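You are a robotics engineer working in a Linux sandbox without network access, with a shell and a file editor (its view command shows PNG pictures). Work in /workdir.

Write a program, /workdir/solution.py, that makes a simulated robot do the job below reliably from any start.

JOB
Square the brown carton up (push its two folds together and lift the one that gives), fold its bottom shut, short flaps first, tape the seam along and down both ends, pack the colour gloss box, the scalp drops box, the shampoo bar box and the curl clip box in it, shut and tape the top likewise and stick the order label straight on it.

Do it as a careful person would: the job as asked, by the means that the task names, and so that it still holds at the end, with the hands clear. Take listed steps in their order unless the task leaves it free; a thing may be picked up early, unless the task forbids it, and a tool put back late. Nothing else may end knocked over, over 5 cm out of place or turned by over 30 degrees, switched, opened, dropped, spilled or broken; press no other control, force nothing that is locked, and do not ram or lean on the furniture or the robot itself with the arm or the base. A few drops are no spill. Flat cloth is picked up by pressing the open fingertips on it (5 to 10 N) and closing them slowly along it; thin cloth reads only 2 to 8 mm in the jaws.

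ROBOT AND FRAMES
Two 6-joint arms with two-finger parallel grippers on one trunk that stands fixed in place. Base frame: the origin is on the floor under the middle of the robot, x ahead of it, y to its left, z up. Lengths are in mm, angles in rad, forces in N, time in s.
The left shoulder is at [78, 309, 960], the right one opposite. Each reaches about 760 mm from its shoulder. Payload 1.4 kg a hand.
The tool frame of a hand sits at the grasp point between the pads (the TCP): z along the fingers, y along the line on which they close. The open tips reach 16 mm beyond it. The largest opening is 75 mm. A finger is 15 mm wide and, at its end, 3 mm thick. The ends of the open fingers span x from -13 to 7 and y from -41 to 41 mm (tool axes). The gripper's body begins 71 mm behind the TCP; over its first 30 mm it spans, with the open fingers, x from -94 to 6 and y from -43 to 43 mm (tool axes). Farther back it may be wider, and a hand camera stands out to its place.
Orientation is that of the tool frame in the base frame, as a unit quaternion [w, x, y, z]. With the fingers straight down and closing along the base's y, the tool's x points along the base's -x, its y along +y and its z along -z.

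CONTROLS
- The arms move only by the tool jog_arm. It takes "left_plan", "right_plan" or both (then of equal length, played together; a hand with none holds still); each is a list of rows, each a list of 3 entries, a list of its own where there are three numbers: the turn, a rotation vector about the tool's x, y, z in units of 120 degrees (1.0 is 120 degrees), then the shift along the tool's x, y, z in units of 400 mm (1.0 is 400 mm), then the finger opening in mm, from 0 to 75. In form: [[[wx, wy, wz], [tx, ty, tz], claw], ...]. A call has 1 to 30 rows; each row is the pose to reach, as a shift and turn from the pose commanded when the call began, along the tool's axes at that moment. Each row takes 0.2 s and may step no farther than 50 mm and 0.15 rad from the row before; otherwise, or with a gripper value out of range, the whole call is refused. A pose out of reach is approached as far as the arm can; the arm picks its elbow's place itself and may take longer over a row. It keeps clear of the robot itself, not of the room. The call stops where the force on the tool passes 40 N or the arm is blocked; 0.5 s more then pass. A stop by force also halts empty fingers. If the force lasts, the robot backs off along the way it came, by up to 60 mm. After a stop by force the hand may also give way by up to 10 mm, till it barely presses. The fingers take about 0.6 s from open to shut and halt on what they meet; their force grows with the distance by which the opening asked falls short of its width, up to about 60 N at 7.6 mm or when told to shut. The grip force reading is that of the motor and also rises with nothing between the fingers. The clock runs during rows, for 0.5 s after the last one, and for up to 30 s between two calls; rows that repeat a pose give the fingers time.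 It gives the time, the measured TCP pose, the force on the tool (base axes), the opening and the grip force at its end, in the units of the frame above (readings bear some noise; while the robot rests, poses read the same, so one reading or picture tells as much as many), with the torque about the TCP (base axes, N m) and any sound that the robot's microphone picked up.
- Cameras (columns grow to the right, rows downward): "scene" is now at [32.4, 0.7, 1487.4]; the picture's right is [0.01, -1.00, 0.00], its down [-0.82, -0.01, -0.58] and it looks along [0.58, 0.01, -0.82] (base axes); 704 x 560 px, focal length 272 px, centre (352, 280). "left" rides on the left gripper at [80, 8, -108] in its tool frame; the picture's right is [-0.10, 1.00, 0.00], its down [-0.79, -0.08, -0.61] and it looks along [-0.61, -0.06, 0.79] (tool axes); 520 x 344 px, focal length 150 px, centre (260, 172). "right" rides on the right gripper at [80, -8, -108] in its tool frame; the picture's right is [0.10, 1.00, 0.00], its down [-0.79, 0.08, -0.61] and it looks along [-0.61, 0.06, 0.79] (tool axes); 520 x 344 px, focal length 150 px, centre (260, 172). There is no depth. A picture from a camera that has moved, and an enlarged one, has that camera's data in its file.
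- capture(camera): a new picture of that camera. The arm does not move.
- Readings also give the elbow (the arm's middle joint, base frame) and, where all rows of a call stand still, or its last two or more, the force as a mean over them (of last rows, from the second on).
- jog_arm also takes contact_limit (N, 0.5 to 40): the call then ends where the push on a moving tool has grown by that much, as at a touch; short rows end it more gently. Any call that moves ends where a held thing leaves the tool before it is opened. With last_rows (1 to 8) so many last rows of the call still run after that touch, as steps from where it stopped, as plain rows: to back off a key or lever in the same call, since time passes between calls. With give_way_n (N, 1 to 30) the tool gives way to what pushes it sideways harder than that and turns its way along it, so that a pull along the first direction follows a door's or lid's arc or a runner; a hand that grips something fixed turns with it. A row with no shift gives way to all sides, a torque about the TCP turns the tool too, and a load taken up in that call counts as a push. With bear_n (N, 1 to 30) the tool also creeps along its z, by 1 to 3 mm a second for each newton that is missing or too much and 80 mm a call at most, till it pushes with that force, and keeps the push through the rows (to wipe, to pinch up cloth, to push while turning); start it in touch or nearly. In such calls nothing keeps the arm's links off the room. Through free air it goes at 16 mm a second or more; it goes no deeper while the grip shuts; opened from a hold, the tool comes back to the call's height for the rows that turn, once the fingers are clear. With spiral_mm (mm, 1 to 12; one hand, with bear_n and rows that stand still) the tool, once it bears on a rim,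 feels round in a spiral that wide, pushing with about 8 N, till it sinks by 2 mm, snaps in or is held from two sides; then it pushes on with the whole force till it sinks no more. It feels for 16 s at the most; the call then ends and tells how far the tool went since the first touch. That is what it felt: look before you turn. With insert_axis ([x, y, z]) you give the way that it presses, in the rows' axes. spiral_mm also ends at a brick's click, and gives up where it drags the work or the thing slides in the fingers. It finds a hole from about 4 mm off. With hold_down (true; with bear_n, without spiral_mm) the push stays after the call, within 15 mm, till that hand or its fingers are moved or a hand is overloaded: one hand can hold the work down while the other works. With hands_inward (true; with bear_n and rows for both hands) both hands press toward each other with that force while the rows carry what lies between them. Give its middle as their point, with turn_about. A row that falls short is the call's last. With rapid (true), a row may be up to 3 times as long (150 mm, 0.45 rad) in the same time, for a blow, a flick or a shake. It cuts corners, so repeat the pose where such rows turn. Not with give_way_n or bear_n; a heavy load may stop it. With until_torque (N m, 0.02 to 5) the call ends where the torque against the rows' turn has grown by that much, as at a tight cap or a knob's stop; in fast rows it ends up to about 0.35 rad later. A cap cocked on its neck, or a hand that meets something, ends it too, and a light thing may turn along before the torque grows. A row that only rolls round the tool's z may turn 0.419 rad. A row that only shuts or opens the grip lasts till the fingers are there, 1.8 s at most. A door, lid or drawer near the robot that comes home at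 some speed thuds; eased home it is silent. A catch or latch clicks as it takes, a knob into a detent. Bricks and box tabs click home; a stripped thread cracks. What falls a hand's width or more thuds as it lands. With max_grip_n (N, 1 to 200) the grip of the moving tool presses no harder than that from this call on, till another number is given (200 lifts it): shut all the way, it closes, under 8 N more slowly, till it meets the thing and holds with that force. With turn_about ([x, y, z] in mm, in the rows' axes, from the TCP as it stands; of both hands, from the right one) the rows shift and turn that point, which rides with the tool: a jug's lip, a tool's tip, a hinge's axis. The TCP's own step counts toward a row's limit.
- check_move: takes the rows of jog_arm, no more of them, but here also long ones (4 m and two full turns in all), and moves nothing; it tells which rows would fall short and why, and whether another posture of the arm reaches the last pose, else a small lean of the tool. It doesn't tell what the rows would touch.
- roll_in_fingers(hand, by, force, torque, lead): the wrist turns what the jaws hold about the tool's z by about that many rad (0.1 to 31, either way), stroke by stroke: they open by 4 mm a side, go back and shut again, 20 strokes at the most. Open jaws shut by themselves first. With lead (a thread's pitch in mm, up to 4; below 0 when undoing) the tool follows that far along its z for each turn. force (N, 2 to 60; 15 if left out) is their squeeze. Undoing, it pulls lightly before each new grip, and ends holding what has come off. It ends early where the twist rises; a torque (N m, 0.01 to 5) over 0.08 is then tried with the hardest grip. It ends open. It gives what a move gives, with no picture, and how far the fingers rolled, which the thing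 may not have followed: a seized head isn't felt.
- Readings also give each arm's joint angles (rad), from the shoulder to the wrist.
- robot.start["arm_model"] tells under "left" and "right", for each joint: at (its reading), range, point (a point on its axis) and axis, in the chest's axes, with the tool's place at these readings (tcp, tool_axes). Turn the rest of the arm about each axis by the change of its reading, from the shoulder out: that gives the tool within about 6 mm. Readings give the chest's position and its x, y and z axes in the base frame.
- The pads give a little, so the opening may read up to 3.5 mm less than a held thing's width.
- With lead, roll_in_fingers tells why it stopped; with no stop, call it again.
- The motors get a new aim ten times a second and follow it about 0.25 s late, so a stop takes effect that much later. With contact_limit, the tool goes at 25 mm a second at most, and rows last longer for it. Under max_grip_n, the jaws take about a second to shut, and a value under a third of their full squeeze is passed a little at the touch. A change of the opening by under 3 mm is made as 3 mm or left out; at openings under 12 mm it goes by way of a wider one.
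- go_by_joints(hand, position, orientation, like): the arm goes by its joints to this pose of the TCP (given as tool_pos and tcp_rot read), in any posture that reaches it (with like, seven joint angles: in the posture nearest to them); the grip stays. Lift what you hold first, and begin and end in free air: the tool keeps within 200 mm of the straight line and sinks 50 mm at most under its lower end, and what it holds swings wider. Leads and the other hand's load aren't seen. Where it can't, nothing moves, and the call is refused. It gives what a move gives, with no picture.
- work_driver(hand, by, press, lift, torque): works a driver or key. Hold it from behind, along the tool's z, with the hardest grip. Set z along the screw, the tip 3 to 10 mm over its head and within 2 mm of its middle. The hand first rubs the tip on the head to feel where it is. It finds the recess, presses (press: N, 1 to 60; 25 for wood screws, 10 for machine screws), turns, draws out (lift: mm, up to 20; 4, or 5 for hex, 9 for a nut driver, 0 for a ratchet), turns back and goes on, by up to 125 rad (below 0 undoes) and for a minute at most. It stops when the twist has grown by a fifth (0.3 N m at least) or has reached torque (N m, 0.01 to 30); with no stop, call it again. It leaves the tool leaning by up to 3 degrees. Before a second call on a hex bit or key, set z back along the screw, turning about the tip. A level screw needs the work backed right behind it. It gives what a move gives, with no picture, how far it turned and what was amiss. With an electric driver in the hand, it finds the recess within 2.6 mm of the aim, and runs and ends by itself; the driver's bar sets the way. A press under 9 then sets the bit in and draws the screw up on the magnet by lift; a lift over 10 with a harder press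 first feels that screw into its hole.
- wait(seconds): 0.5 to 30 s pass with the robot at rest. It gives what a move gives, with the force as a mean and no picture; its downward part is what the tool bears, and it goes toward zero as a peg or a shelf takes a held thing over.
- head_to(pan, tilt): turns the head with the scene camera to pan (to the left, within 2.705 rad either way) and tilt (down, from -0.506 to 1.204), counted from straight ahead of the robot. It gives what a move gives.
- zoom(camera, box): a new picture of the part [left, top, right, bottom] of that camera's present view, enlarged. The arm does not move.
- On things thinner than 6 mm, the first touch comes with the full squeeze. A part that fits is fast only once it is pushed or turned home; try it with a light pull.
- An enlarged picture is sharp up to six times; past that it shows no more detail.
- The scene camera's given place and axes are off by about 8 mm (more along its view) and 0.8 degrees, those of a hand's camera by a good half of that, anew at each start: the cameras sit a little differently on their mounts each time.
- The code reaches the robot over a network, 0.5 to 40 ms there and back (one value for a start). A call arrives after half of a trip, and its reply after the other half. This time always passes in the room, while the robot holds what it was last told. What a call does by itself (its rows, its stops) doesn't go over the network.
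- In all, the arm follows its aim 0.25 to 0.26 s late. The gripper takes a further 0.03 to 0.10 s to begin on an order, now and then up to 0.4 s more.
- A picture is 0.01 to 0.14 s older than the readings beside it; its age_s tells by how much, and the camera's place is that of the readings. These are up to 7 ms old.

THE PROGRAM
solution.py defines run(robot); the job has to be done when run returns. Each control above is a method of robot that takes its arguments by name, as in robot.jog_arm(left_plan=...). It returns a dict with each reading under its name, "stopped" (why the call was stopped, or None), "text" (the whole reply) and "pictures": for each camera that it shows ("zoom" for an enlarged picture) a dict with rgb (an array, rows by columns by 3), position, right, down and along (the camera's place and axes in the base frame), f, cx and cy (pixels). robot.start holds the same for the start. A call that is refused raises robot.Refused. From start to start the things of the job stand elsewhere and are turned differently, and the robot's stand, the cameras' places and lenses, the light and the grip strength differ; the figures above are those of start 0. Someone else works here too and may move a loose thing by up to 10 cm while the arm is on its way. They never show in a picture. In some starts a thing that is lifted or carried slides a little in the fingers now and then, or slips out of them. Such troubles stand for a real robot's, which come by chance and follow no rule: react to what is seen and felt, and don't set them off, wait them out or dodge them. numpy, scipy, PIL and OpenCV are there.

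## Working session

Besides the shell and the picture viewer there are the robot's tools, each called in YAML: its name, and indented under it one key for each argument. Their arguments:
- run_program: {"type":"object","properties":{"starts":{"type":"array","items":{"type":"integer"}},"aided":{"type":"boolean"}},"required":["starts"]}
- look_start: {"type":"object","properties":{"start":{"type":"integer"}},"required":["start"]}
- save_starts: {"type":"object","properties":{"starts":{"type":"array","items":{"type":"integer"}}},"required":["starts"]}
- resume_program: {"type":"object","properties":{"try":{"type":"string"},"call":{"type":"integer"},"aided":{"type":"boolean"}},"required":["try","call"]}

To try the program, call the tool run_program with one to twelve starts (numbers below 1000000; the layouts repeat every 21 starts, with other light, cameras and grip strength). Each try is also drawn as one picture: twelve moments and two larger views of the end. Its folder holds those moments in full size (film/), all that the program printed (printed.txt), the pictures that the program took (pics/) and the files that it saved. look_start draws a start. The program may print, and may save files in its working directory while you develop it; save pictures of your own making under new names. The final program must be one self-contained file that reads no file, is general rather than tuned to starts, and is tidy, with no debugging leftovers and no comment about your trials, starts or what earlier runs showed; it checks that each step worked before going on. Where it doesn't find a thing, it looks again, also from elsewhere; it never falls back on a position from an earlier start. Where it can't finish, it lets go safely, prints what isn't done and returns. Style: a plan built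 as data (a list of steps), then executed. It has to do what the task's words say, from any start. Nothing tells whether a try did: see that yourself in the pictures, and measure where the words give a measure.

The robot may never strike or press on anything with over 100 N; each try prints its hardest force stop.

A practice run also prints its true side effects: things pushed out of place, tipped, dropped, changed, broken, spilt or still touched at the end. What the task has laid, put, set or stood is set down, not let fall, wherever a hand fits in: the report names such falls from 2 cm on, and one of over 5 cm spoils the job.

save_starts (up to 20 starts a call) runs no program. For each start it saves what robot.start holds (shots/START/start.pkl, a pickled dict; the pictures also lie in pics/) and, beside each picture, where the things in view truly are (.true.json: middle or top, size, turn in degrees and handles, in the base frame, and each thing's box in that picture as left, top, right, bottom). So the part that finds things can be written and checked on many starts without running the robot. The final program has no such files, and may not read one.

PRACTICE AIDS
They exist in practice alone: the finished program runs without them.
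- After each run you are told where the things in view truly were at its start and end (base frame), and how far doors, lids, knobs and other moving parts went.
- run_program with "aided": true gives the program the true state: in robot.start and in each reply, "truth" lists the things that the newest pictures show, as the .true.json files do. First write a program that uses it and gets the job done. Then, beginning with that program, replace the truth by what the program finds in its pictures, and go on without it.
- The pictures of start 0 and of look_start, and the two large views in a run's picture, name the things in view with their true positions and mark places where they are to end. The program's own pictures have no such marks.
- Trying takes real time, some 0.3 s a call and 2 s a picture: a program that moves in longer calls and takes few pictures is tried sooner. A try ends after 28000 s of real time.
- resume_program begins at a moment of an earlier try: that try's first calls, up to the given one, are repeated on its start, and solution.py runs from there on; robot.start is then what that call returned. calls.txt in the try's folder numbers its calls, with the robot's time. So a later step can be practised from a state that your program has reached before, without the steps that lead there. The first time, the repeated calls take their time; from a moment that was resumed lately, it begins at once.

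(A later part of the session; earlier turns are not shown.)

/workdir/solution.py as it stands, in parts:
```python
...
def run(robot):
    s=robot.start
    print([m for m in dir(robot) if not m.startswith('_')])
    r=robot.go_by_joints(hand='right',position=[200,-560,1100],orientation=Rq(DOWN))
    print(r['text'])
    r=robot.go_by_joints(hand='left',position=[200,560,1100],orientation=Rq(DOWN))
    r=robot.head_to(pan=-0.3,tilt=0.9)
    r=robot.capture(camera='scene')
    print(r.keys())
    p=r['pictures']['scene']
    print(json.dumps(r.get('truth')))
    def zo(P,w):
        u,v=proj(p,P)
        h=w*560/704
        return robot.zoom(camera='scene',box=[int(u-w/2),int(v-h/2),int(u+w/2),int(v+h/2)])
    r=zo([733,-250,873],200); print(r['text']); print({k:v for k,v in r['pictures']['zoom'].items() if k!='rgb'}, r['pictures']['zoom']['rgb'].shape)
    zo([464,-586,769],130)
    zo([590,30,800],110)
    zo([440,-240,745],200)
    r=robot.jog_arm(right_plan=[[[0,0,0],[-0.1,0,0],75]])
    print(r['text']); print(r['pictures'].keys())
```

run_program:
  starts: [11]
  aided: true

```text
start 11: the program crashed; ended at 0 s after 1 calls; force stops 0; side effects: none; picture: runs/003_start11/film.png
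truly, at the start (base frame, mm): colour gloss box middle [488.0, 174.0, 758.0], turned -136.0 degrees; brown carton inside top [398.0, -195.0, 818.0], turned -90.0 degrees; scalp drops box middle [355.0, 45.0, 758.0], turned -90.0 degrees; shampoo bar box middle [340.0, -27.0, 755.0], turned -90.0 degrees; curl clip box middle [450.0, -51.0, 752.0], turned 83.0 degrees; order label middle [590.0, 30.0, 815.0], turned -90.0 degrees; brown carton front bottom flap middle [354.0, -195.0, 742.0], turned to 0.0 degrees (shut 90.0, open 0.0); brown carton left bottom flap middle [358.0, -160.0, 748.0], turned to 0.0 degrees (shut 90.0, open 0.0); brown carton back bottom flap middle [354.0, -345.0, 751.0], turned to 0.0 degrees (shut 90.0, open 0.0); brown carton left wall middle [440.0, -160.0, 748.0], turned to 2.0 degrees (shut 90.0, open 0.0); brown carton back wall middle [440.0, -345.0, 751.0], turned to 178.0 degrees (shut 90.0, open 0.0); brown carton left top flap middle [522.0, -160.0, 748.0], turned to 0.0 degrees (shut 90.0, open 0.0); brown carton front top flap middle [526.0, -195.0, 742.0], turned to 0.0 degrees (shut 90.0, open 0.0); brown carton back top flap middle [526.0, -345.0, 751.0], turned to 0.0 degrees (shut 90.0, open 0.0); label feeder middle [616.0, 30.0, 777.0], turned -90.0 degrees; red tape gun middle [464.0, -586.0, 769.0], turned 10.0 degrees
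truly, at the end (base frame, mm): colour gloss box middle [488.0, 174.0, 758.0], turned -136.0 degrees; brown carton inside top [398.0, -195.0, 818.0], turned -90.0 degrees; scalp drops box middle [355.0, 45.0, 758.0], turned -90.0 degrees; shampoo bar box middle [340.0, -27.0, 755.0], turned -90.0 degrees; curl clip box middle [450.0, -51.0, 752.0], turned 83.0 degrees; order label middle [590.0, 30.0, 815.0], turned -90.0 degrees; brown carton front bottom flap middle [354.0, -195.0, 742.0], turned to 0.0 degrees (shut 90.0, open 0.0); brown carton left bottom flap middle [358.0, -160.0, 748.0], turned to 0.0 degrees (shut 90.0, open 0.0); brown carton back bottom flap middle [354.0, -345.0, 751.0], turned to 0.0 degrees (shut 90.0, open 0.0); brown carton left wall middle [440.0, -160.0, 748.0], turned to 2.0 degrees (shut 90.0, open 0.0); brown carton back wall middle [440.0, -345.0, 751.0], turned to 178.0 degrees (shut 90.0, open 0.0); brown carton left top flap middle [522.0, -160.0, 748.0], turned to 0.0 degrees (shut 90.0, open 0.0); brown carton front top flap middle [526.0, -195.0, 742.0], turned to 0.0 degrees (shut 90.0, open 0.0); brown carton back top flap middle [526.0, -345.0, 751.0], turned to 0.0 degrees (shut 90.0, open 0.0); label feeder middle [616.0, 30.0, 777.0], turned -90.0 degrees; red tape gun middle [464.0, -586.0, 769.0], turned 10.0 degrees
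truly, parts that move: brown carton front bottom flap turns from 90 (shut) to 0 (open) degrees: 0 at the start, 0 to 0 on the way, 0 at the end; brown carton left bottom flap turns from 90 (shut) to 0 (open) degrees: 0 at the start, 0 to 0 on the way, 0 at the end; brown carton back bottom flap turns from 90 (shut) to 0 (open) degrees: 0 at the start, 0 to 0 on the way, 0 at the end; brown carton left wall turns from 90 (shut) to 0 (open) degrees: 2 at the start, 2 to 2 on the way, 2 at the end; brown carton back wall turns from 90 (shut) to 0 (open) degrees: 178 at the start, 178 to 178 on the way, 178 at the end; brown carton left top flap turns from 90 (shut) to 0 (open) degrees: 0 at the start, 0 to 0 on the way, 0 at the end; brown carton front top flap turns from 90 (shut) to 0 (open) degrees: 0 at the start, 0 to 0 on the way, 0 at the end; brown carton back top flap turns from 90 (shut) to 0 (open) degrees: 0 at the start, 0 to 0 on the way, 0 at the end
['Refused', 'start']
Traceback (most recent call last):
  File "solution.py", line 16, in run
    r=robot.go_by_joints(hand='right',position=[200,-560,1100],orientation=Rq(DOWN))
Refused: it found no way there; nothing moved
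```

```bash
cd /workdir; mkdir -p dev; cat > dev/kin.py <<'EOF'
import numpy as np, pickle
from scipy.spatial.transform import Rotation as Rot
def rv(a,t): return Rot.from_rotvec(np.array(a,float)/np.linalg.norm(a)*t).as_matrix()
def zero_model(m, at=None):
    q=np.array(m['at']); P=[np.array(p,float) for p in m['point']]; A=[np.array(a,float) for a in m['axis']]
    tcp=np.array(m['tcp']); T=np.array(m['tool_axes']).T
    tgt=np.zeros(7) if at is None else np.array(at)
    for i in range(7):
        if i==2: continue
        R=rv(A[i],tgt[i]-q[i])
        for j in range(i+1,7):
            P[j]=P[i]+R@(P[j]-P[i]); A[j]=R@A[j]
        tcp=P[i]+R@(tcp-P[i]); T=R@T
    return P,A,tcp,T
if __name__=='__main__':
    np.set_printoptions(precision=3,suppress=True)
    for i in [0,1,5]:
        s=pickle.load(open(f'/workdir/shots/{i}/start.pkl','rb'))
        for h in ['left','right']:
            P,A,tcp,T=zero_model(s['arm_model'][h],[0,0,0,np.pi/2,0,np.pi/2,0])
            print(i,h); 
            for p,a in zip(P,A): print('  ',p,a)
            print('  tcp',tcp,T.T.round(3).tolist(), s['chest position'])
EOF
python3 dev/kin.py
```

```text
0 left
   [ 60.  300.  -40.9] [ 0.  0. -1.]
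   [ 79.99 299.94   0.  ] [0. 1. 0.]
   [ 79.99 299.94   0.  ] [0. 0. 0.]
   [ 80.062 300.003 263.962] [ 0.  1. -0.]
   [324.943 299.986 324.003] [0. 1. 0.]
   [398.981 299.957 363.559] [0. 0. 1.]
   [434.316 300.029 324.006] [-1.  0.  0.]
  tcp [565.26  300.024 280.083] [[-0.0, -0.0, -1.0], [0.0, 1.0, -0.0], [1.0, -0.0, -0.0]] [0.3, -0.1, 959.9]
0 right
   [  60.  -300.   -40.9] [0. 0. 1.]
   [  80.009 -299.998    0.   ] [0. 1. 0.]
   [  80.009 -299.998    0.   ] [0. 0. 0.]
   [  79.991 -300.015  264.004] [ 0.  1. -0.]
   [ 324.999 -299.946  323.992] [ 0.  1. -0.]
   [ 399.067 -299.991  363.521] [-0. -0. -1.]
   [ 434.304 -299.964  323.976] [ 1.  0. -0.]
  tcp [ 565.303 -300.017  279.958] [[-0.0, -0.0, -1.0], [-0.0, 1.0, -0.0], [1.0, 0.0, -0.0]] [0.3, -0.1, 959.9]
1 left
   [ 60.  300.  -40.9] [ 0.  0. -1.]
   [ 79.961 299.989  -0.   ] [0. 1. 0.]
   [ 79.961 299.989  -0.   ] [0. 0. 0.]
   [ 80.017 299.954 264.047] [ 0.  1. -0.]
   [325.026 300.011 323.95 ] [ 0.  1. -0.]
   [398.999 299.969 363.45 ] [0. 0. 1.]
   [434.238 299.987 323.997] [-1.  0.  0.]
  tcp [565.289 299.977 279.926] [[-0.0, -0.0, -1.0], [0.0, 1.0, -0.0], [1.0, -0.0, -0.0]] [0.0, 0.1, 960.2]
1 right
   [  60.  -300.   -40.9] [0. 0. 1.]
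   [  80.011 -299.94     0.   ] [-0.  1.  0.]
   [  80.011 -299.94     0.   ] [0. 0. 0.]
   [  80.023 -299.986  264.026] [-0.  1.  0.]
   [ 325.038 -299.976  323.984] [-0.  1.  0.]
   [ 398.952 -299.996  363.403] [-0. -0. -1.]
   [ 434.258 -300.03   323.948] [1. 0. 0.]
  tcp [ 565.347 -300.017  279.934] [[0.0, 0.0, -1.0], [0.0, 1.0, 0.0], [1.0, 0.0, 0.0]] [0.0, 0.1, 960.2]
5 left
   [ 60.  300.  -40.9] [ 0.  0. -1.]
   [ 79.946 299.969   0.   ] [0. 1. 0.]
   [ 79.946 299.969   0.   ] [0. 0. 0.]
   [ 79.995 300.    263.968] [ 0.  1. -0.]
   [324.995 299.993 323.96 ] [ 0.  1. -0.]
   [398.984 300.005 363.443] [-0. -0.  1.]
   [434.219 299.923 323.967] [-1.  0. -0.]
  tcp [565.278 299.967 279.911] [[0.0, -0.0, -1.0], [0.0, 1.0, -0.0], [1.0, -0.0, 0.0]] [0.1, -0.2, 960.2]
5 right
   [  60.  -300.   -40.9] [0. 0. 1.]
   [  80.012 -300.023    0.   ] [-0.  1.  0.]
   [  80.012 -300.023    0.   ] [0. 0. 0.]
   [  80.023 -300.026  263.981] [-0.  1.  0.]
   [ 324.983 -299.947  323.967] [-0.  1.  0.]
   [ 399.002 -300.022  363.534] [-0. -0. -1.]
   [ 434.298 -299.998  324.   ] [ 1. -0. -0.]
  tcp [ 565.271 -300.011  279.943] [[-0.0, -0.0, -1.0], [0.0, 1.0, -0.0], [1.0, -0.0, -0.0]] [0.1, -0.2, 960.2]
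```

```bash
cd /workdir; cat > dev/ik.py <<'EOF'
import numpy as np
from scipy.spatial.transform import Rotation as Rot
def qR(q): return Rot.from_quat([q[1],q[2],q[3],q[0]]).as_matrix()
def Rq(R):
    q=Rot.from_matrix(R).as_quat(); return [float(q[3]),float(q[0]),float(q[1]),float(q[2])]
DOWN=np.array([[-1,0,0],[0,1,0],[0,0,-1.]])
LO=np.array([-2.583,-1.536,0.035,-1.536,0.035,-2.059]); HI=np.array([3.019,2.059,3.054,1.536,3.107,2.059])
L1=264.; L2=np.hypot(245,60); A2=np.arctan2(60,245)
def ik(hand,p,R):
    s=1 if hand=='left' else -1
    W=np.array(p,float)-166.3*R[:,2]-44*R[:,0]-np.array([60,300*s,960.])
    yaw=np.arctan2(W[1],W[0]); e=np.array([np.cos(yaw),np.sin(yaw),0]); lat=np.array([-e[1],e[0],0])
    z=R[:,2]; pitch=np.arctan2(-z[2],z@e); wy=np.arcsin(np.clip(z@lat,-1,1))
    r=np.hypot(W[0],W[1])-20-74*np.cos(pitch); h=W[2]+74*np.sin(pitch)
    D=np.hypot(r,h); c=(L1**2+D**2-L2**2)/(2*L1*D)
    if abs(c)>1: return None
    j1=np.arctan2(r,h)-np.arccos(c)
    fr=r-L1*np.sin(j1); fh=h-L1*np.cos(j1)
    phi=-np.arctan2(fh,fr)+A2
    j3=phi-j1+np.pi/2; j4=pitch-phi
    x0=-np.sin(pitch)*e-np.cos(pitch)*np.array([0,0,1.]); y0=np.cross(z,x0)
    roll=np.arctan2(R[:,0]@y0,R[:,0]@x0)
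    return np.array([-s*yaw,j1,j3,j4,np.pi/2+s*wy,-s*roll])
def margin(hand,p,R):
    q=ik(hand,p,R)
    if q is None: return -1
    return min((q-LO).min(),(HI-q).min(), q[2]-0.24-0.15)
if __name__=='__main__':
    import pickle
    for i in [0,1,5]:
        s=pickle.load(open(f'/workdir/shots/{i}/start.pkl','rb'))
        for h in ['left','right']:
            print(ik(h,s[h+'_tool_pos'],qR(s[h+'_tcp_rot'])).round(3), s[h+'_joint angles'])
EOF
python3 dev/ik.py
sed -i 's/\[200,-560,1100\]/[150,-560,1000]/; s/\[200,560,1100\]/[150,560,1000]/' solution.py
```

```text
[-0.464  0.131  1.814  1.232  1.584 -0.448] [-0.464, 0.131, 0.0, 1.815, 1.232, 1.583, -0.449]
[0.247 0.188 1.724 1.222 1.563 0.243] [0.248, 0.187, 0.0, 1.724, 1.22, 1.562, 0.241]
[0.294 0.248 1.564 1.316 1.567 0.286] [0.295, 0.248, 0.0, 1.566, 1.316, 1.567, 0.286]
[0.786 0.314 1.562 1.248 1.583 0.764] [0.785, 0.314, 0.0, 1.56, 1.25, 1.583, 0.764]
[-0.459  0.119  1.578  1.465  1.574 -0.447] [-0.459, 0.119, 0.0, 1.578, 1.466, 1.576, -0.447]
[0.417 0.066 1.681 1.384 1.551 0.409] [0.417, 0.066, 0.0, 1.681, 1.384, 1.55, 0.408]
```

run_program:
  starts: [11]
  aided: true

```text
start 11: the program ran to its end; ended at 5 s after 9 calls; force stops 0; side effects: none; picture: runs/004_start11/film.png
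truly, at the start (base frame, mm): colour gloss box middle [488.0, 174.0, 758.0], turned -136.0 degrees; brown carton inside top [398.0, -195.0, 818.0], turned -90.0 degrees; scalp drops box middle [355.0, 45.0, 758.0], turned -90.0 degrees; shampoo bar box middle [340.0, -27.0, 755.0], turned -90.0 degrees; curl clip box middle [450.0, -51.0, 752.0], turned 83.0 degrees; order label middle [590.0, 30.0, 815.0], turned -90.0 degrees; brown carton front bottom flap middle [354.0, -195.0, 742.0], turned to 0.0 degrees (shut 90.0, open 0.0); brown carton left bottom flap middle [358.0, -160.0, 748.0], turned to 0.0 degrees (shut 90.0, open 0.0); brown carton back bottom flap middle [354.0, -345.0, 751.0], turned to 0.0 degrees (shut 90.0, open 0.0); brown carton left wall middle [440.0, -160.0, 748.0], turned to 2.0 degrees (shut 90.0, open 0.0); brown carton back wall middle [440.0, -345.0, 751.0], turned to 178.0 degrees (shut 90.0, open 0.0); brown carton left top flap middle [522.0, -160.0, 748.0], turned to 0.0 degrees (shut 90.0, open 0.0); brown carton front top flap middle [526.0, -195.0, 742.0], turned to 0.0 degrees (shut 90.0, open 0.0); brown carton back top flap middle [526.0, -345.0, 751.0], turned to 0.0 degrees (shut 90.0, open 0.0); label feeder middle [616.0, 30.0, 777.0], turned -90.0 degrees; red tape gun middle [464.0, -586.0, 769.0], turned 10.0 degrees
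truly, at the end (base frame, mm): brown carton middle [440.0, -195.0, 742.0], turned -90.0 degrees; colour gloss box middle [488.0, 174.0, 758.0], turned -136.0 degrees; brown carton inside top [398.0, -195.0, 818.0], turned -90.0 degrees; scalp drops box middle [355.0, 45.0, 758.0], turned -90.0 degrees; shampoo bar box middle [340.0, -27.0, 755.0], turned -90.0 degrees; curl clip box middle [450.0, -51.0, 752.0], turned 83.0 degrees; order label middle [590.0, 30.0, 815.0], turned -90.0 degrees; brown carton back bottom flap middle [354.0, -345.0, 751.0], turned to 0.0 degrees (shut 90.0, open 0.0); red tape gun middle [464.0, -586.0, 769.0], turned 10.0 degrees; brown carton back wall middle [440.0, -345.0, 751.0], turned to 178.0 degrees (shut 90.0, open 0.0)
truly, parts that move: brown carton front bottom flap turns from 90 (shut) to 0 (open) degrees: 0 at the start, 0 to 0 on the way, 0 at the end; brown carton left bottom flap turns from 90 (shut) to 0 (open) degrees: 0 at the start, 0 to 0 on the way, 0 at the end; brown carton back bottom flap turns from 90 (shut) to 0 (open) degrees: 0 at the start, 0 to 0 on the way, 0 at the end; brown carton left wall turns from 90 (shut) to 0 (open) degrees: 2 at the start, 2 to 2 on the way, 2 at the end; brown carton back wall turns from 90 (shut) to 0 (open) degrees: 178 at the start, 178 to 178 on the way, 178 at the end; brown carton left top flap turns from 90 (shut) to 0 (open) degrees: 0 at the start, 0 to 0 on the way, 0 at the end; brown carton front top flap turns from 90 (shut) to 0 (open) degrees: 0 at the start, 0 to 0 on the way, 0 at the end; brown carton back top flap turns from 90 (shut) to 0 (open) degrees: 0 at the start, 0 to 0 on the way, 0 at the end
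": "colour gloss box", "centre": [488.0, 174.0, 758.0], "size": [36.0, 125.0, 36.0], "yaw": -136.0, "tilt": 0, "foot_top_z": [740.0, 776.0]}, {"name": "brown carton inside", "top": [398.0, -195.0, 818.0], "size": [208.0, 138.0], "yaw": -90.0}, {"name": "scalp drops box", "centre": [355.0, 45.0, 758.0], "size": [36.0, 100.0, 36.0], "yaw": -90.0, "tilt": 0, "foot_top_z": [740.0, 776.0]}, {"name": "shampoo bar box", "centre": [340.0, -27.0, 755.0], "size": [50.0, 70.0, 30.0], "yaw": -90.0, "tilt": 0, "foot_top_z": [740.0, 770.0]}, {"name": "curl clip box", "centre": [450.0, -51.0, 752.0], "size": [45.0, 65.0, 25.0], "yaw": 83.0, "tilt": 0, "foot_top_z": [740.0, 765.0]}, {"name": "order label", "centre": [590.0, 30.0, 815.0], "size": [76.0, 114.0, 0.0], "yaw": -90.0, "tilt": 0, "foot_top_z": [814.0, 816.0]}, {"name": "brown carton back bottom flap", "centre": [354.0, -345.0, 751.0], "handles": [[324.0, -381.0, 751.0]], "moves": "turns", "axis": [0.0, -1.0, 0.0], "pivot": [392.0, -345.0, 751.0], "now": 0.0, "shut_open": [90.0, 0.0]}, {"name": "red tape gun", "centre": [464.0, -586.0, 769.0], "size": [307.0, 125.0, 58.0], "yaw": 10.0, "tilt": 0, "foot_top_z": [740.0, 798.0], "handles": [[375.0, -619.0, 769.0]]}, {"name": "brown carton back wall", "centre": [440.0, -345.0, 751.0], "moves": "turns", "axis": [-1.0, 0.0, 0.0], "pivot": [440.0, -455.0, 749.0], "now": 178.0, "shut_open": [90.0, 0.0]}]
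3.52 times; it has an f, cx and cy of its own
{'position': array([  32.4,  -24.3, 1491.9]), 'right': array([-0.2962, -0.9551,  0.    ]), 'down': array([-0.7482,  0.232 , -0.6216]), 'along': array([ 0.5937, -0.1841, -0.7834]), 'f': 1190.0, 'cx': 345.0, 'cy': 524.6, 'age_s': 0.051} (560, 704, 3)
t: 4.9
left_tool_pos: [150.5, 560.7, 998.0]
left_tcp_rot: [-0.006, -0.005, 1.0, -0.009]
left_force: [3.8, 6.3, 2.6]
left_torque: [-0.08, 0.04, 0.07]
left_width: 74.9
left_grasp_force: 0.0
left_joint angles: [-1.093, 0.103, 0.0, 1.649, 1.412, 1.573, -1.082]
left_elbow: [81.9, 342.0, 1223.0]
right_tool_pos: [187.7, -560.3, 999.6]
right_tcp_rot: [0.001, -0.013, 1.0, -0.006]
right_force: [-3.8, 6.0, -4.4]
right_torque: [-0.1, 0.08, 0.09]
right_width: 74.9
right_grasp_force: 0.1
right_joint angles: [-0.983, 0.138, 0.0, 1.599, 1.393, 1.576, -1.009]
right_elbow: [91.2, -347.0, 1221.1]
right joints allow a turn about the tool's z of: [3.142, -1.047]
chest position: [0.1, 0.0, 960.1]
chest axes: [[1.0, 0.0, 0.0], [0.0, 1.0, 0.0], [0.0, 0.0, 1.0]]
head pan, tilt: [-0.3, 0.901]
dict_keys([])
```

```bash
cd /workdir; ls -R runs/004_start11; cat runs/004_start11/calls.txt; head -c 1500 runs/004_start11/printed.txt; cat > dev/mont.py <<'EOF'
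import sys
from PIL import Image
out=sys.argv[1]; n=int(sys.argv[2]); fs=sys.argv[3:]
ims=[Image.open(f).convert('RGB') for f in fs]
w=max(i.width for i in ims); h=max(i.height for i in ims)
W=Image.new('RGB',(w*n,h*((len(ims)+n-1)//n)))
for j,im in enumerate(ims): W.paste(im,(w*(j%n),h*(j//n)))
W.save(out)
EOF
python3 dev/mont.py v/a.png 2 runs/004_start11/pics/*zoom*.png
```

```text
runs/004_start11:
calls.txt
film
film.png
pics
printed.txt
solution.py

runs/004_start11/film:
00_0s.png
01_0s.png
02_0s.png
03_4s.png
04_4s.png
05_4s.png
06_4s.png
07_4s.png
08_4s.png
09_5s.png
10_5s.png
11_5s.png

runs/004_start11/pics:
000_left.json
000_left.png
000_right.json
000_right.png
000_scene.json
000_scene.png
004_scene.json
004_scene.png
005_zoom.json
005_zoom.png
006_zoom.json
006_zoom.png
007_zoom.json
007_zoom.png
008_zoom.json
008_zoom.png
1 1.6 s go_by_joints
2 2.8 s go_by_joints
3 4.0 s head_to
4 4.0 s capture
5 4.0 s zoom
6 4.1 s zoom
7 4.1 s zoom
8 4.1 s zoom
9 4.9 s jog_arm
['Refused', 'start']
t: 1.6
left_tool_pos: [289.9, 420.6, 1006.3]
left_tcp_rot: [-0.006, -0.007, 1.0, -0.004]
left_force: [-0.6, -0.3, -0.4]
left_torque: [0.0, -0.04, -0.03]
left_width: 74.9
left_grasp_force: 0.0
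left_joint angles: [-0.419, 0.12, 0.0, 1.595, 1.44, 1.567, -0.405]
left_elbow: [107.1, 321.0, 1221.9]
right_tool_pos: [154.0, -565.5, 996.9]
right_tcp_rot: [-0.001, 0.02, 1.0, -0.004]
right_force: [4.2, -5.9, 2.1]
right_torque: [-0.14, -0.03, -0.07]
right_width: 74.9
right_grasp_force: 0.1
right_joint angles: [-1.091, 0.103, 0.0, 1.649, 1.381, 1.576, -1.051]
right_elbow: [82.0, -342.0, 1223.1]
chest position: [0.1, 0.0, 960.1]
chest axes: [[1.0, -0.0001, 0.0], [0.0001, 1.0, 0.0], [0.0, 0.0, 1.0]]
head pan, tilt: [-0.077, 1.091]
dict_keys(['stopped', 'text', 'taken', 'truth', 'pictures'])
[{"name": "colour gloss box", "centre": [488.0, 174.0, 758.0], "size": [36.0, 125.0, 36.0], "yaw": -136.0, "tilt": 0, "foot_top_z": [740.0, 776.0]}, {"name": "brown carton inside", "top": [398.0, -195.0, 818.0], "size": [208.0, 138.0], "yaw": -90.0}, {"name": "scalp drops box", "centre": [355.0, 45.0, 758.0], "size": [36.0, 100.0, 36.0], "yaw": -90.0, "tilt": 0, "foot_top_z": [740.0, 776.0]}, {"name": "shampoo bar box", "centre": [340.0, -27.0, 755.0], "size": [50.0, 70.0, 30.0], "yaw": -90.0, "tilt": 0, "foot_top_z": [740.0, 770.0]}, {"name": "curl clip box", "centre": [450.0, -51.0, 752.0], "size": [45.0, 65.0, 25.0], "yaw": 83.0, "tilt": 0, "foot_top_z": [740.0, 765.0]}, {"name": 
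```

View /workdir/v/a.png

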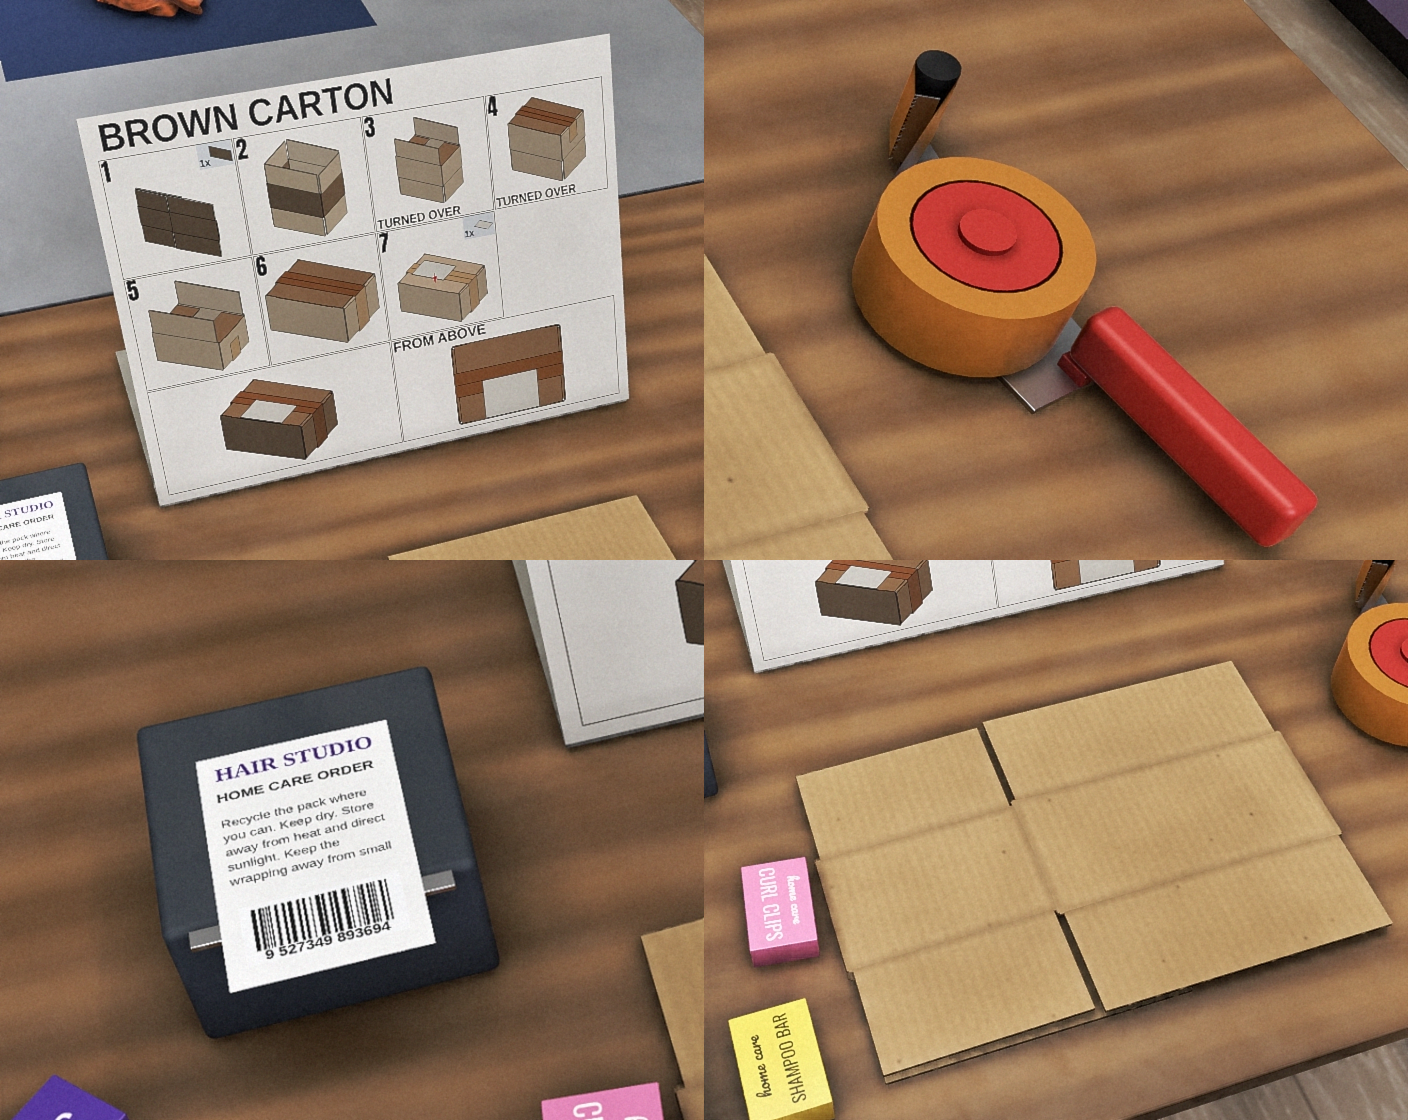

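View /workdir/runs/004_start11/film.png

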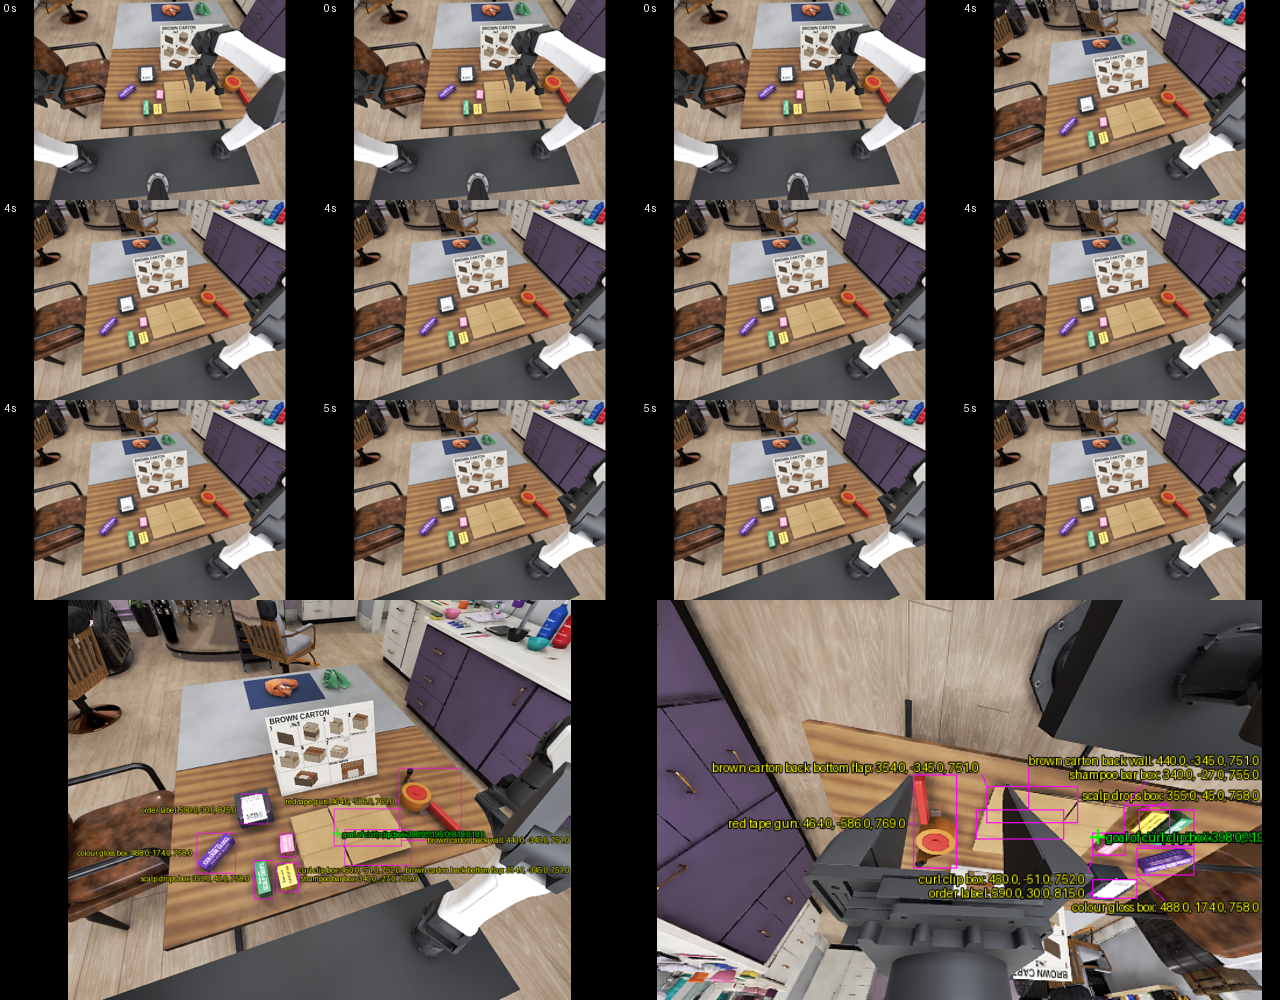

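```bash
cd /workdir; cat > dev/lib0.py <<'EOF'
import numpy as np, json, pickle
import cv2
from scipy.spatial.transform import Rotation as Rot
np.set_printoptions(precision=1,suppress=True,linewidth=200)
def qR(q): return Rot.from_quat([q[1],q[2],q[3],q[0]]).as_matrix()
def Rq(R):
    q=Rot.from_matrix(R).as_quat(); return [float(q[3]),float(q[0]),float(q[1]),float(q[2])]
def V(*a): return np.array(a,float)
def unit(v): v=np.array(v,float); return v/np.linalg.norm(v)
def rot(a,deg): return Rot.from_rotvec(unit(a)*np.radians(deg)).as_matrix()
EX,EY,EZ=np.eye(3)
DOWN=np.array([[-1,0,0],[0,1,0],[0,0,-1.]])
def frame(z,x=None,y=None):
    z=unit(z)
    if x is not None:
        x=unit(np.array(x,float)-z*(z@x)); y=np.cross(z,x)
    else:
        y=unit(np.array(y,float)-z*(z@y)); x=np.cross(y,z)
    return np.column_stack([x,y,z])
LO=np.array([-2.583,-1.536,0.035,-1.536,0.035,-2.059]); HI=np.array([3.019,2.059,3.054,1.536,3.107,2.059])
L1=264.; L2=np.hypot(245,60); A2=np.arctan2(60,245)
def ik(hand,p,R):
    s=1 if hand=='left' else -1
    W=np.array(p,float)-166.3*R[:,2]-44*R[:,0]-np.array([60,300*s,960.])
    yaw=np.arctan2(W[1],W[0]); e=np.array([np.cos(yaw),np.sin(yaw),0]); lat=np.array([-e[1],e[0],0])
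    z=R[:,2]; pitch=np.arctan2(-z[2],z@e); wy=np.arcsin(np.clip(z@lat,-1,1))
    r=np.hypot(W[0],W[1])-20-74*np.cos(pitch); h=W[2]+74*np.sin(pitch)
    D=np.hypot(r,h); c=(L1**2+D**2-L2**2)/(2*L1*D)
    if abs(c)>1: return None
    j1=np.arctan2(r,h)-np.arccos(c)
    fr=r-L1*np.sin(j1); fh=h-L1*np.cos(j1)
    phi=-np.arctan2(fh,fr)+A2
    j3=phi-j1+np.pi/2; j4=pitch-phi
    x0=-np.sin(pitch)*e-np.cos(pitch)*np.array([0,0,1.]); y0=np.cross(z,x0)
    roll=np.arctan2(R[:,0]@y0,R[:,0]@x0)
    return np.array([-s*yaw,j1,j3,j4,np.pi/2+s*wy,-s*roll])
def margin(hand,p,R):
    q=ik(hand,p,R)
    if q is None: return -1
    return min((q-LO).min(),(HI-q).min(), q[2]-0.39)
def proj(p,P):
    d=np.array(P,float)-np.array(p['position'])
    z=d@np.array(p['along'])
    return p['cx']+p['f']*(d@np.array(p['right']))/z, p['cy']+p['f']*(d@np.array(p['down']))/z
class Bot:
    def __init__(s,robot,cmd=None):
        s.r=robot; s.last=robot.start; s.cmd={}; s.grip={}; s.scene=None
        if 'left_tool_pos' not in s.last: s.last=robot.wait(seconds=0.5)
        for h in ('left','right'):
            s.cmd[h]=s.pose(h); s.grip[h]=75.0 if s.last[h+'_width']>70 else (0.0 if s.last[h+'_grasp_force']>3 else s.last[h+'_width'])
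    def pose(s,h): return np.array(s.last[h+'_tool_pos'],float), qR(s.last[h+'_tcp_rot'])
    def force(s,h): return np.array(s.last[h+'_force'])
    def say(s,tag,hs=('left','right')):
        for h in hs:
            p,R=s.pose(h); c,C=s.cmd[h]
            print(f"{tag} t={s.last['t']} {h[0]} p={p} err={p-c} rerr={np.degrees(Rot.from_matrix(R@C.T).as_rotvec())} F={s.force(h)} w={s.last[h+'_width']} g={s.last[h+'_grasp_force']}", s.last['stopped'] or '')
    def joints(s,h,p,R):
        q=ik(h,p,R)
        s.last=s.r.go_by_joints(hand=h,position=list(map(float,p)),orientation=Rq(R))
        s.cmd[h]=(np.array(p,float),R.copy())
    def move(s,step=30,turn=0.12,hold=0,tag='',**kw):
        """kw: left/right = list of waypoints (p,R,grip); None keeps"""
        paths={}
        for h in ('left','right'):
            w=kw.pop(h,None)
            if w is None: continue
            if isinstance(w,tuple): w=[w]
            p,R=s.cmd[h]; g=s.grip[h]; L=[(p,R,g)]
            for a in w:
                a=tuple(a)+(None,)*(3-len(a))
                p=p if a[0] is None else np.array(a[0],float); R=R if a[1] is None else a[1]; g=g if a[2] is None else a[2]
                L.append((p,R,g))
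            paths[h]=L
        n=max(len(L) for L in paths.values())
        for L in paths.values():
            while len(L)<n: L.append(L[-1])
        rows={h:[] for h in paths}
        for i in range(1,n):
            k=1
            for h,L in paths.items():
                k=max(k,int(np.ceil(np.linalg.norm(L[i][0]-L[i-1][0])/step-1e-6)),int(np.ceil(Rot.from_matrix(L[i-1][1].T@L[i][1]).magnitude()/turn-1e-6)))
            for h,L in paths.items():
                w=Rot.from_matrix(L[i-1][1].T@L[i][1]).as_rotvec()
                for j in range(1,k+1):
                    f=j/k
                    rows[h].append((L[i-1][0]+f*(L[i][0]-L[i-1][0]),L[i-1][1]@Rot.from_rotvec(w*f).as_matrix(),L[i][2]))
        for h in rows:
            rows[h]+= [rows[h][-1]]*hold
            m=min(margin(h,p,R) for p,R,g in rows[h])
            if m<0: print('!! reach',tag,h,round(m,2))
        N=len(next(iter(rows.values())))
        a=0
        while a<N:
            b=min(N,a+30); plans={}
            for h in rows:
                p0,R0=s.cmd[h]
                for j in range(a,b):
                    if Rot.from_matrix(R0.T@rows[h][j][1]).magnitude()>2.0: b=j; break
            for h in rows:
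                p0,R0=s.cmd[h]
                plans[h+'_plan']=[[(Rot.from_matrix(R0.T@R).as_rotvec()/np.radians(120)).tolist(),(R0.T@(p-p0)/400).tolist(),float(g)] for p,R,g in rows[h][a:b]]
            s.last=s.r.jog_arm(**plans,**kw)
            for h in rows:
                s.cmd[h]=rows[h][b-1][:2]; s.grip[h]=rows[h][b-1][2]
            if s.last['stopped']:
                s.say(tag,list(rows))
                for h in rows: s.cmd[h]=s.pose(h)
                return False
            a=b
        if tag: s.say(tag,list(rows))
        return True
    def head(s,pan,tilt):
        s.last=s.r.head_to(pan=pan,tilt=tilt); s.scene=None
    def cap(s,cam='scene'):
        r=s.r.capture(camera=cam); s.truth=r.get('truth'); p=r['pictures'][cam]
        if cam=='scene': s.scene=p
        else: s.hand=p
        return p
    def zoom(s,P,size,cam='scene',base=None):
        if base is None:
            if cam=='scene': base=s.scene if s.scene is not None else s.cap()
            else: base=s.cap(cam)
        u,v=proj(base,P); H,W=base['rgb'].shape[:2]
        w=size*base['f']/((np.array(P)-base['position'])@base['along']); h=w*H/W
        u=np.clip(u,w/2,W-w/2); v=np.clip(v,h/2,H-h/2)
        r=s.r.zoom(camera=cam,box=[int(u-w/2),int(v-h/2),int(u+w/2),int(v+h/2)])
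        s.truth=r.get('truth')
        return r['pictures']['zoom']
    def tell(s,*keys):
        for t in s.truth or []:
            if any(k in t['name'] for k in keys):
                print('   T',t['name'].replace('brown carton','bc'),t.get('centre',t.get('top')),{k:t[k] for k in ('now','yaw','tilt') if k in t})
EOF
cat > dev/mk.sh <<'EOF'
#!/bin/bash
cat /workdir/dev/lib0.py "$1" > /workdir/solution.py
EOF
chmod +x dev/mk.sh
cat > dev/e1.py <<'EOF'
def run(robot):
    b=Bot(robot)
    b.joints('right',[150,-560,1000],DOWN)
    b.head(-0.3,0.9)
    b.zoom([740,-330,900],200); b.zoom([740,-200,820],200); b.zoom([740,-330,800],200)
    G=V(590,-565,770)
    b.zoom(G,150)
    # hand camera views of the gun
    CAM=V(80,-8,-108); AL=V(-0.61,0.06,0.79)
    for i,(c,up) in enumerate([(G+V(-40,0,130),None),(G+V(-60,110,90),None),(G+V(-60,-100,90),None)]):
        pass
    for p,R in [(V(480,-570,880),DOWN),(V(540,-570,850),rot(EY,-35)@rot(EZ,90)@DOWN),(V(540,-570,850),rot(EY,-35)@rot(EZ,-90)@DOWN),(V(520,-570,880),rot(EY,-60)@DOWN)]:
        print(margin('right',p,R))
        b.move(right=(p+V(0,0,30),R),tag='v')
        b.move(right=(p,R),tag='v')
        b.zoom(G,160,'right')
        b.zoom(V(480,-580,770),420,'right',b.hand)
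EOF
dev/mk.sh dev/e1.py
```

```text
(no output)
```

run_program:
  starts: [11]
  aided: true

```text
start 11: the program ran to its end; ended at 22 s after 28 calls; force stops 0; side effects: none; picture: runs/005_start11/film.png
truly, at the start (base frame, mm): colour gloss box middle [488.0, 174.0, 758.0], turned -136.0 degrees; brown carton inside top [398.0, -195.0, 818.0], turned -90.0 degrees; scalp drops box middle [355.0, 45.0, 758.0], turned -90.0 degrees; shampoo bar box middle [340.0, -27.0, 755.0], turned -90.0 degrees; curl clip box middle [450.0, -51.0, 752.0], turned 83.0 degrees; order label middle [590.0, 30.0, 815.0], turned -90.0 degrees; brown carton front bottom flap middle [354.0, -195.0, 742.0], turned to 0.0 degrees (shut 90.0, open 0.0); brown carton left bottom flap middle [358.0, -160.0, 748.0], turned to 0.0 degrees (shut 90.0, open 0.0); brown carton back bottom flap middle [354.0, -345.0, 751.0], turned to 0.0 degrees (shut 90.0, open 0.0); brown carton left wall middle [440.0, -160.0, 748.0], turned to 2.0 degrees (shut 90.0, open 0.0); brown carton back wall middle [440.0, -345.0, 751.0], turned to 178.0 degrees (shut 90.0, open 0.0); brown carton left top flap middle [522.0, -160.0, 748.0], turned to 0.0 degrees (shut 90.0, open 0.0); brown carton front top flap middle [526.0, -195.0, 742.0], turned to 0.0 degrees (shut 90.0, open 0.0); brown carton back top flap middle [526.0, -345.0, 751.0], turned to 0.0 degrees (shut 90.0, open 0.0); label feeder middle [616.0, 30.0, 777.0], turned -90.0 degrees; red tape gun middle [464.0, -586.0, 769.0], turned 10.0 degrees
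truly, at the end (base frame, mm): colour gloss box middle [488.0, 174.0, 758.0], turned -136.0 degrees; brown carton inside top [398.0, -195.0, 818.0], turned -90.0 degrees; scalp drops box middle [355.0, 45.0, 758.0], turned -90.0 degrees; shampoo bar box middle [340.0, -27.0, 755.0], turned -90.0 degrees; curl clip box middle [450.0, -51.0, 752.0], turned 83.0 degrees; order label middle [590.0, 30.0, 815.0], turned -90.0 degrees; red tape gun middle [464.0, -586.0, 769.0], turned 10.0 degrees; brown carton right wall middle [440.0, -380.0, 744.0], turned to 2.0 degrees (shut 90.0, open 0.0); brown carton right top flap middle [522.0, -380.0, 744.0], turned to -0.0 degrees (shut 90.0, open 0.0); brown carton back wall middle [440.0, -345.0, 751.0], turned to 178.0 degrees (shut 90.0, open 0.0); brown carton back top flap middle [526.0, -345.0, 751.0], turned to 0.0 degrees (shut 90.0, open 0.0); brown carton back bottom flap middle [354.0, -345.0, 751.0], turned to 0.0 degrees (shut 90.0, open 0.0); brown carton front top flap middle [526.0, -195.0, 742.0], turned to 0.0 degrees (shut 90.0, open 0.0); brown carton front bottom flap middle [354.0, -195.0, 742.0], turned to 0.0 degrees (shut 90.0, open 0.0); carton leaflet middle [769.0, -290.0, 873.0], turned -90.0 degrees; brown carton left wall middle [440.0, -160.0, 748.0], turned to 2.0 degrees (shut 90.0, open 0.0)
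truly, parts that move: brown carton front bottom flap turns from 90 (shut) to 0 (open) degrees: 0 at the start, 0 to 0 on the way, 0 at the end; brown carton left bottom flap turns from 90 (shut) to 0 (open) degrees: 0 at the start, 0 to 0 on the way, 0 at the end; brown carton back bottom flap turns from 90 (shut) to 0 (open) degrees: 0 at the start, 0 to 0 on the way, 0 at the end; brown carton left wall turns from 90 (shut) to 0 (open) degrees: 2 at the start, 2 to 2 on the way, 2 at the end; brown carton back wall turns from 90 (shut) to 0 (open) degrees: 178 at the start, 178 to 178 on the way, 178 at the end; brown carton left top flap turns from 90 (shut) to 0 (open) degrees: 0 at the start, 0 to 0 on the way, 0 at the end; brown carton front top flap turns from 90 (shut) to 0 (open) degrees: 0 at the start, 0 to 0 on the way, 0 at the end; brown carton back top flap turns from 90 (shut) to 0 (open) degrees: 0 at the start, 0 to 0 on the way, 0 at the end
-1
!! reach v right -1
v t=5.5 r p=[ 418.7 -571.7  930.9] err=[-61.3  -1.7  20.9] rerr=[-1.1 -1.6  0.6] F=[-13.3   8.5  -4.5] w=74.9 g=0.0 
!! reach v right -1
v t=6.3 r p=[ 410.8 -566.3  897.6] err=[-69.2   3.7  17.6] rerr=[0.6 1.  0.3] F=[ 5.9 -4.8  2.7] w=74.9 g=0.0 
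0.03959910786105203
!! reach v right -1
v t=9.8 r p=[ 472.2 -566.1  882.2] err=[-67.8   3.9   2.2] rerr=[ 1.7  2.9 -3.5] F=[ 7.7 -4.2  0.1] w=74.9 g=0.1 
v t=10.5 r p=[ 474.1 -565.1  874.7] err=[-65.9   4.9  24.7] rerr=[ 0.3  1.1 -2.2] F=[0.8 0.8 2.4] w=74.9 g=0.1 
0.8702569725964954
v t=17.1 r p=[ 476.6 -566.8  898.8] err=[-63.4   3.2  18.8] rerr=[-1.5  0.7  0.2] F=[ 3.4 -2.   1.3] w=74.9 g=0.0 
v t=17.8 r p=[ 475.7 -565.1  878.2] err=[-64.3   4.9  28.2] rerr=[-0.6  0.5 -1. ] F=[ 0.7 -0.2  3.7] w=74.9 g=0.1 
0.9647259150781439
v t=21.2 r p=[ 456.  -565.8  914.4] err=[-64.    4.2   4.4] rerr=[ 2.8  2.5 -3.5] F=[ 6.4 -5.6 -1. ] w=74.9 g=0.0 
v t=21.9 r p=[ 454.6 -564.8  904.1] err=[-65.4   5.2  24.1] rerr=[ 0.7  0.9 -2.6] F=[0.1 0.3 3.5] w=74.9 g=0.0
```

```bash
cd /workdir; ls runs/005_start11/pics/*zoom.png; f=(runs/005_start11/pics/*zoom.png); python3 dev/mont.py v/a.png 2 ${f[@]:0:4};  python3 dev/mont.py v/b.png 4 ${f[@]:4:8}
```

```text
runs/005_start11/pics/004_zoom.png
runs/005_start11/pics/005_zoom.png
runs/005_start11/pics/006_zoom.png
runs/005_start11/pics/007_zoom.png
runs/005_start11/pics/011_zoom.png
runs/005_start11/pics/012_zoom.png
runs/005_start11/pics/017_zoom.png
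runs/005_start11/pics/018_zoom.png
runs/005_start11/pics/024_zoom.png
runs/005_start11/pics/025_zoom.png
runs/005_start11/pics/029_zoom.png
runs/005_start11/pics/030_zoom.png
```

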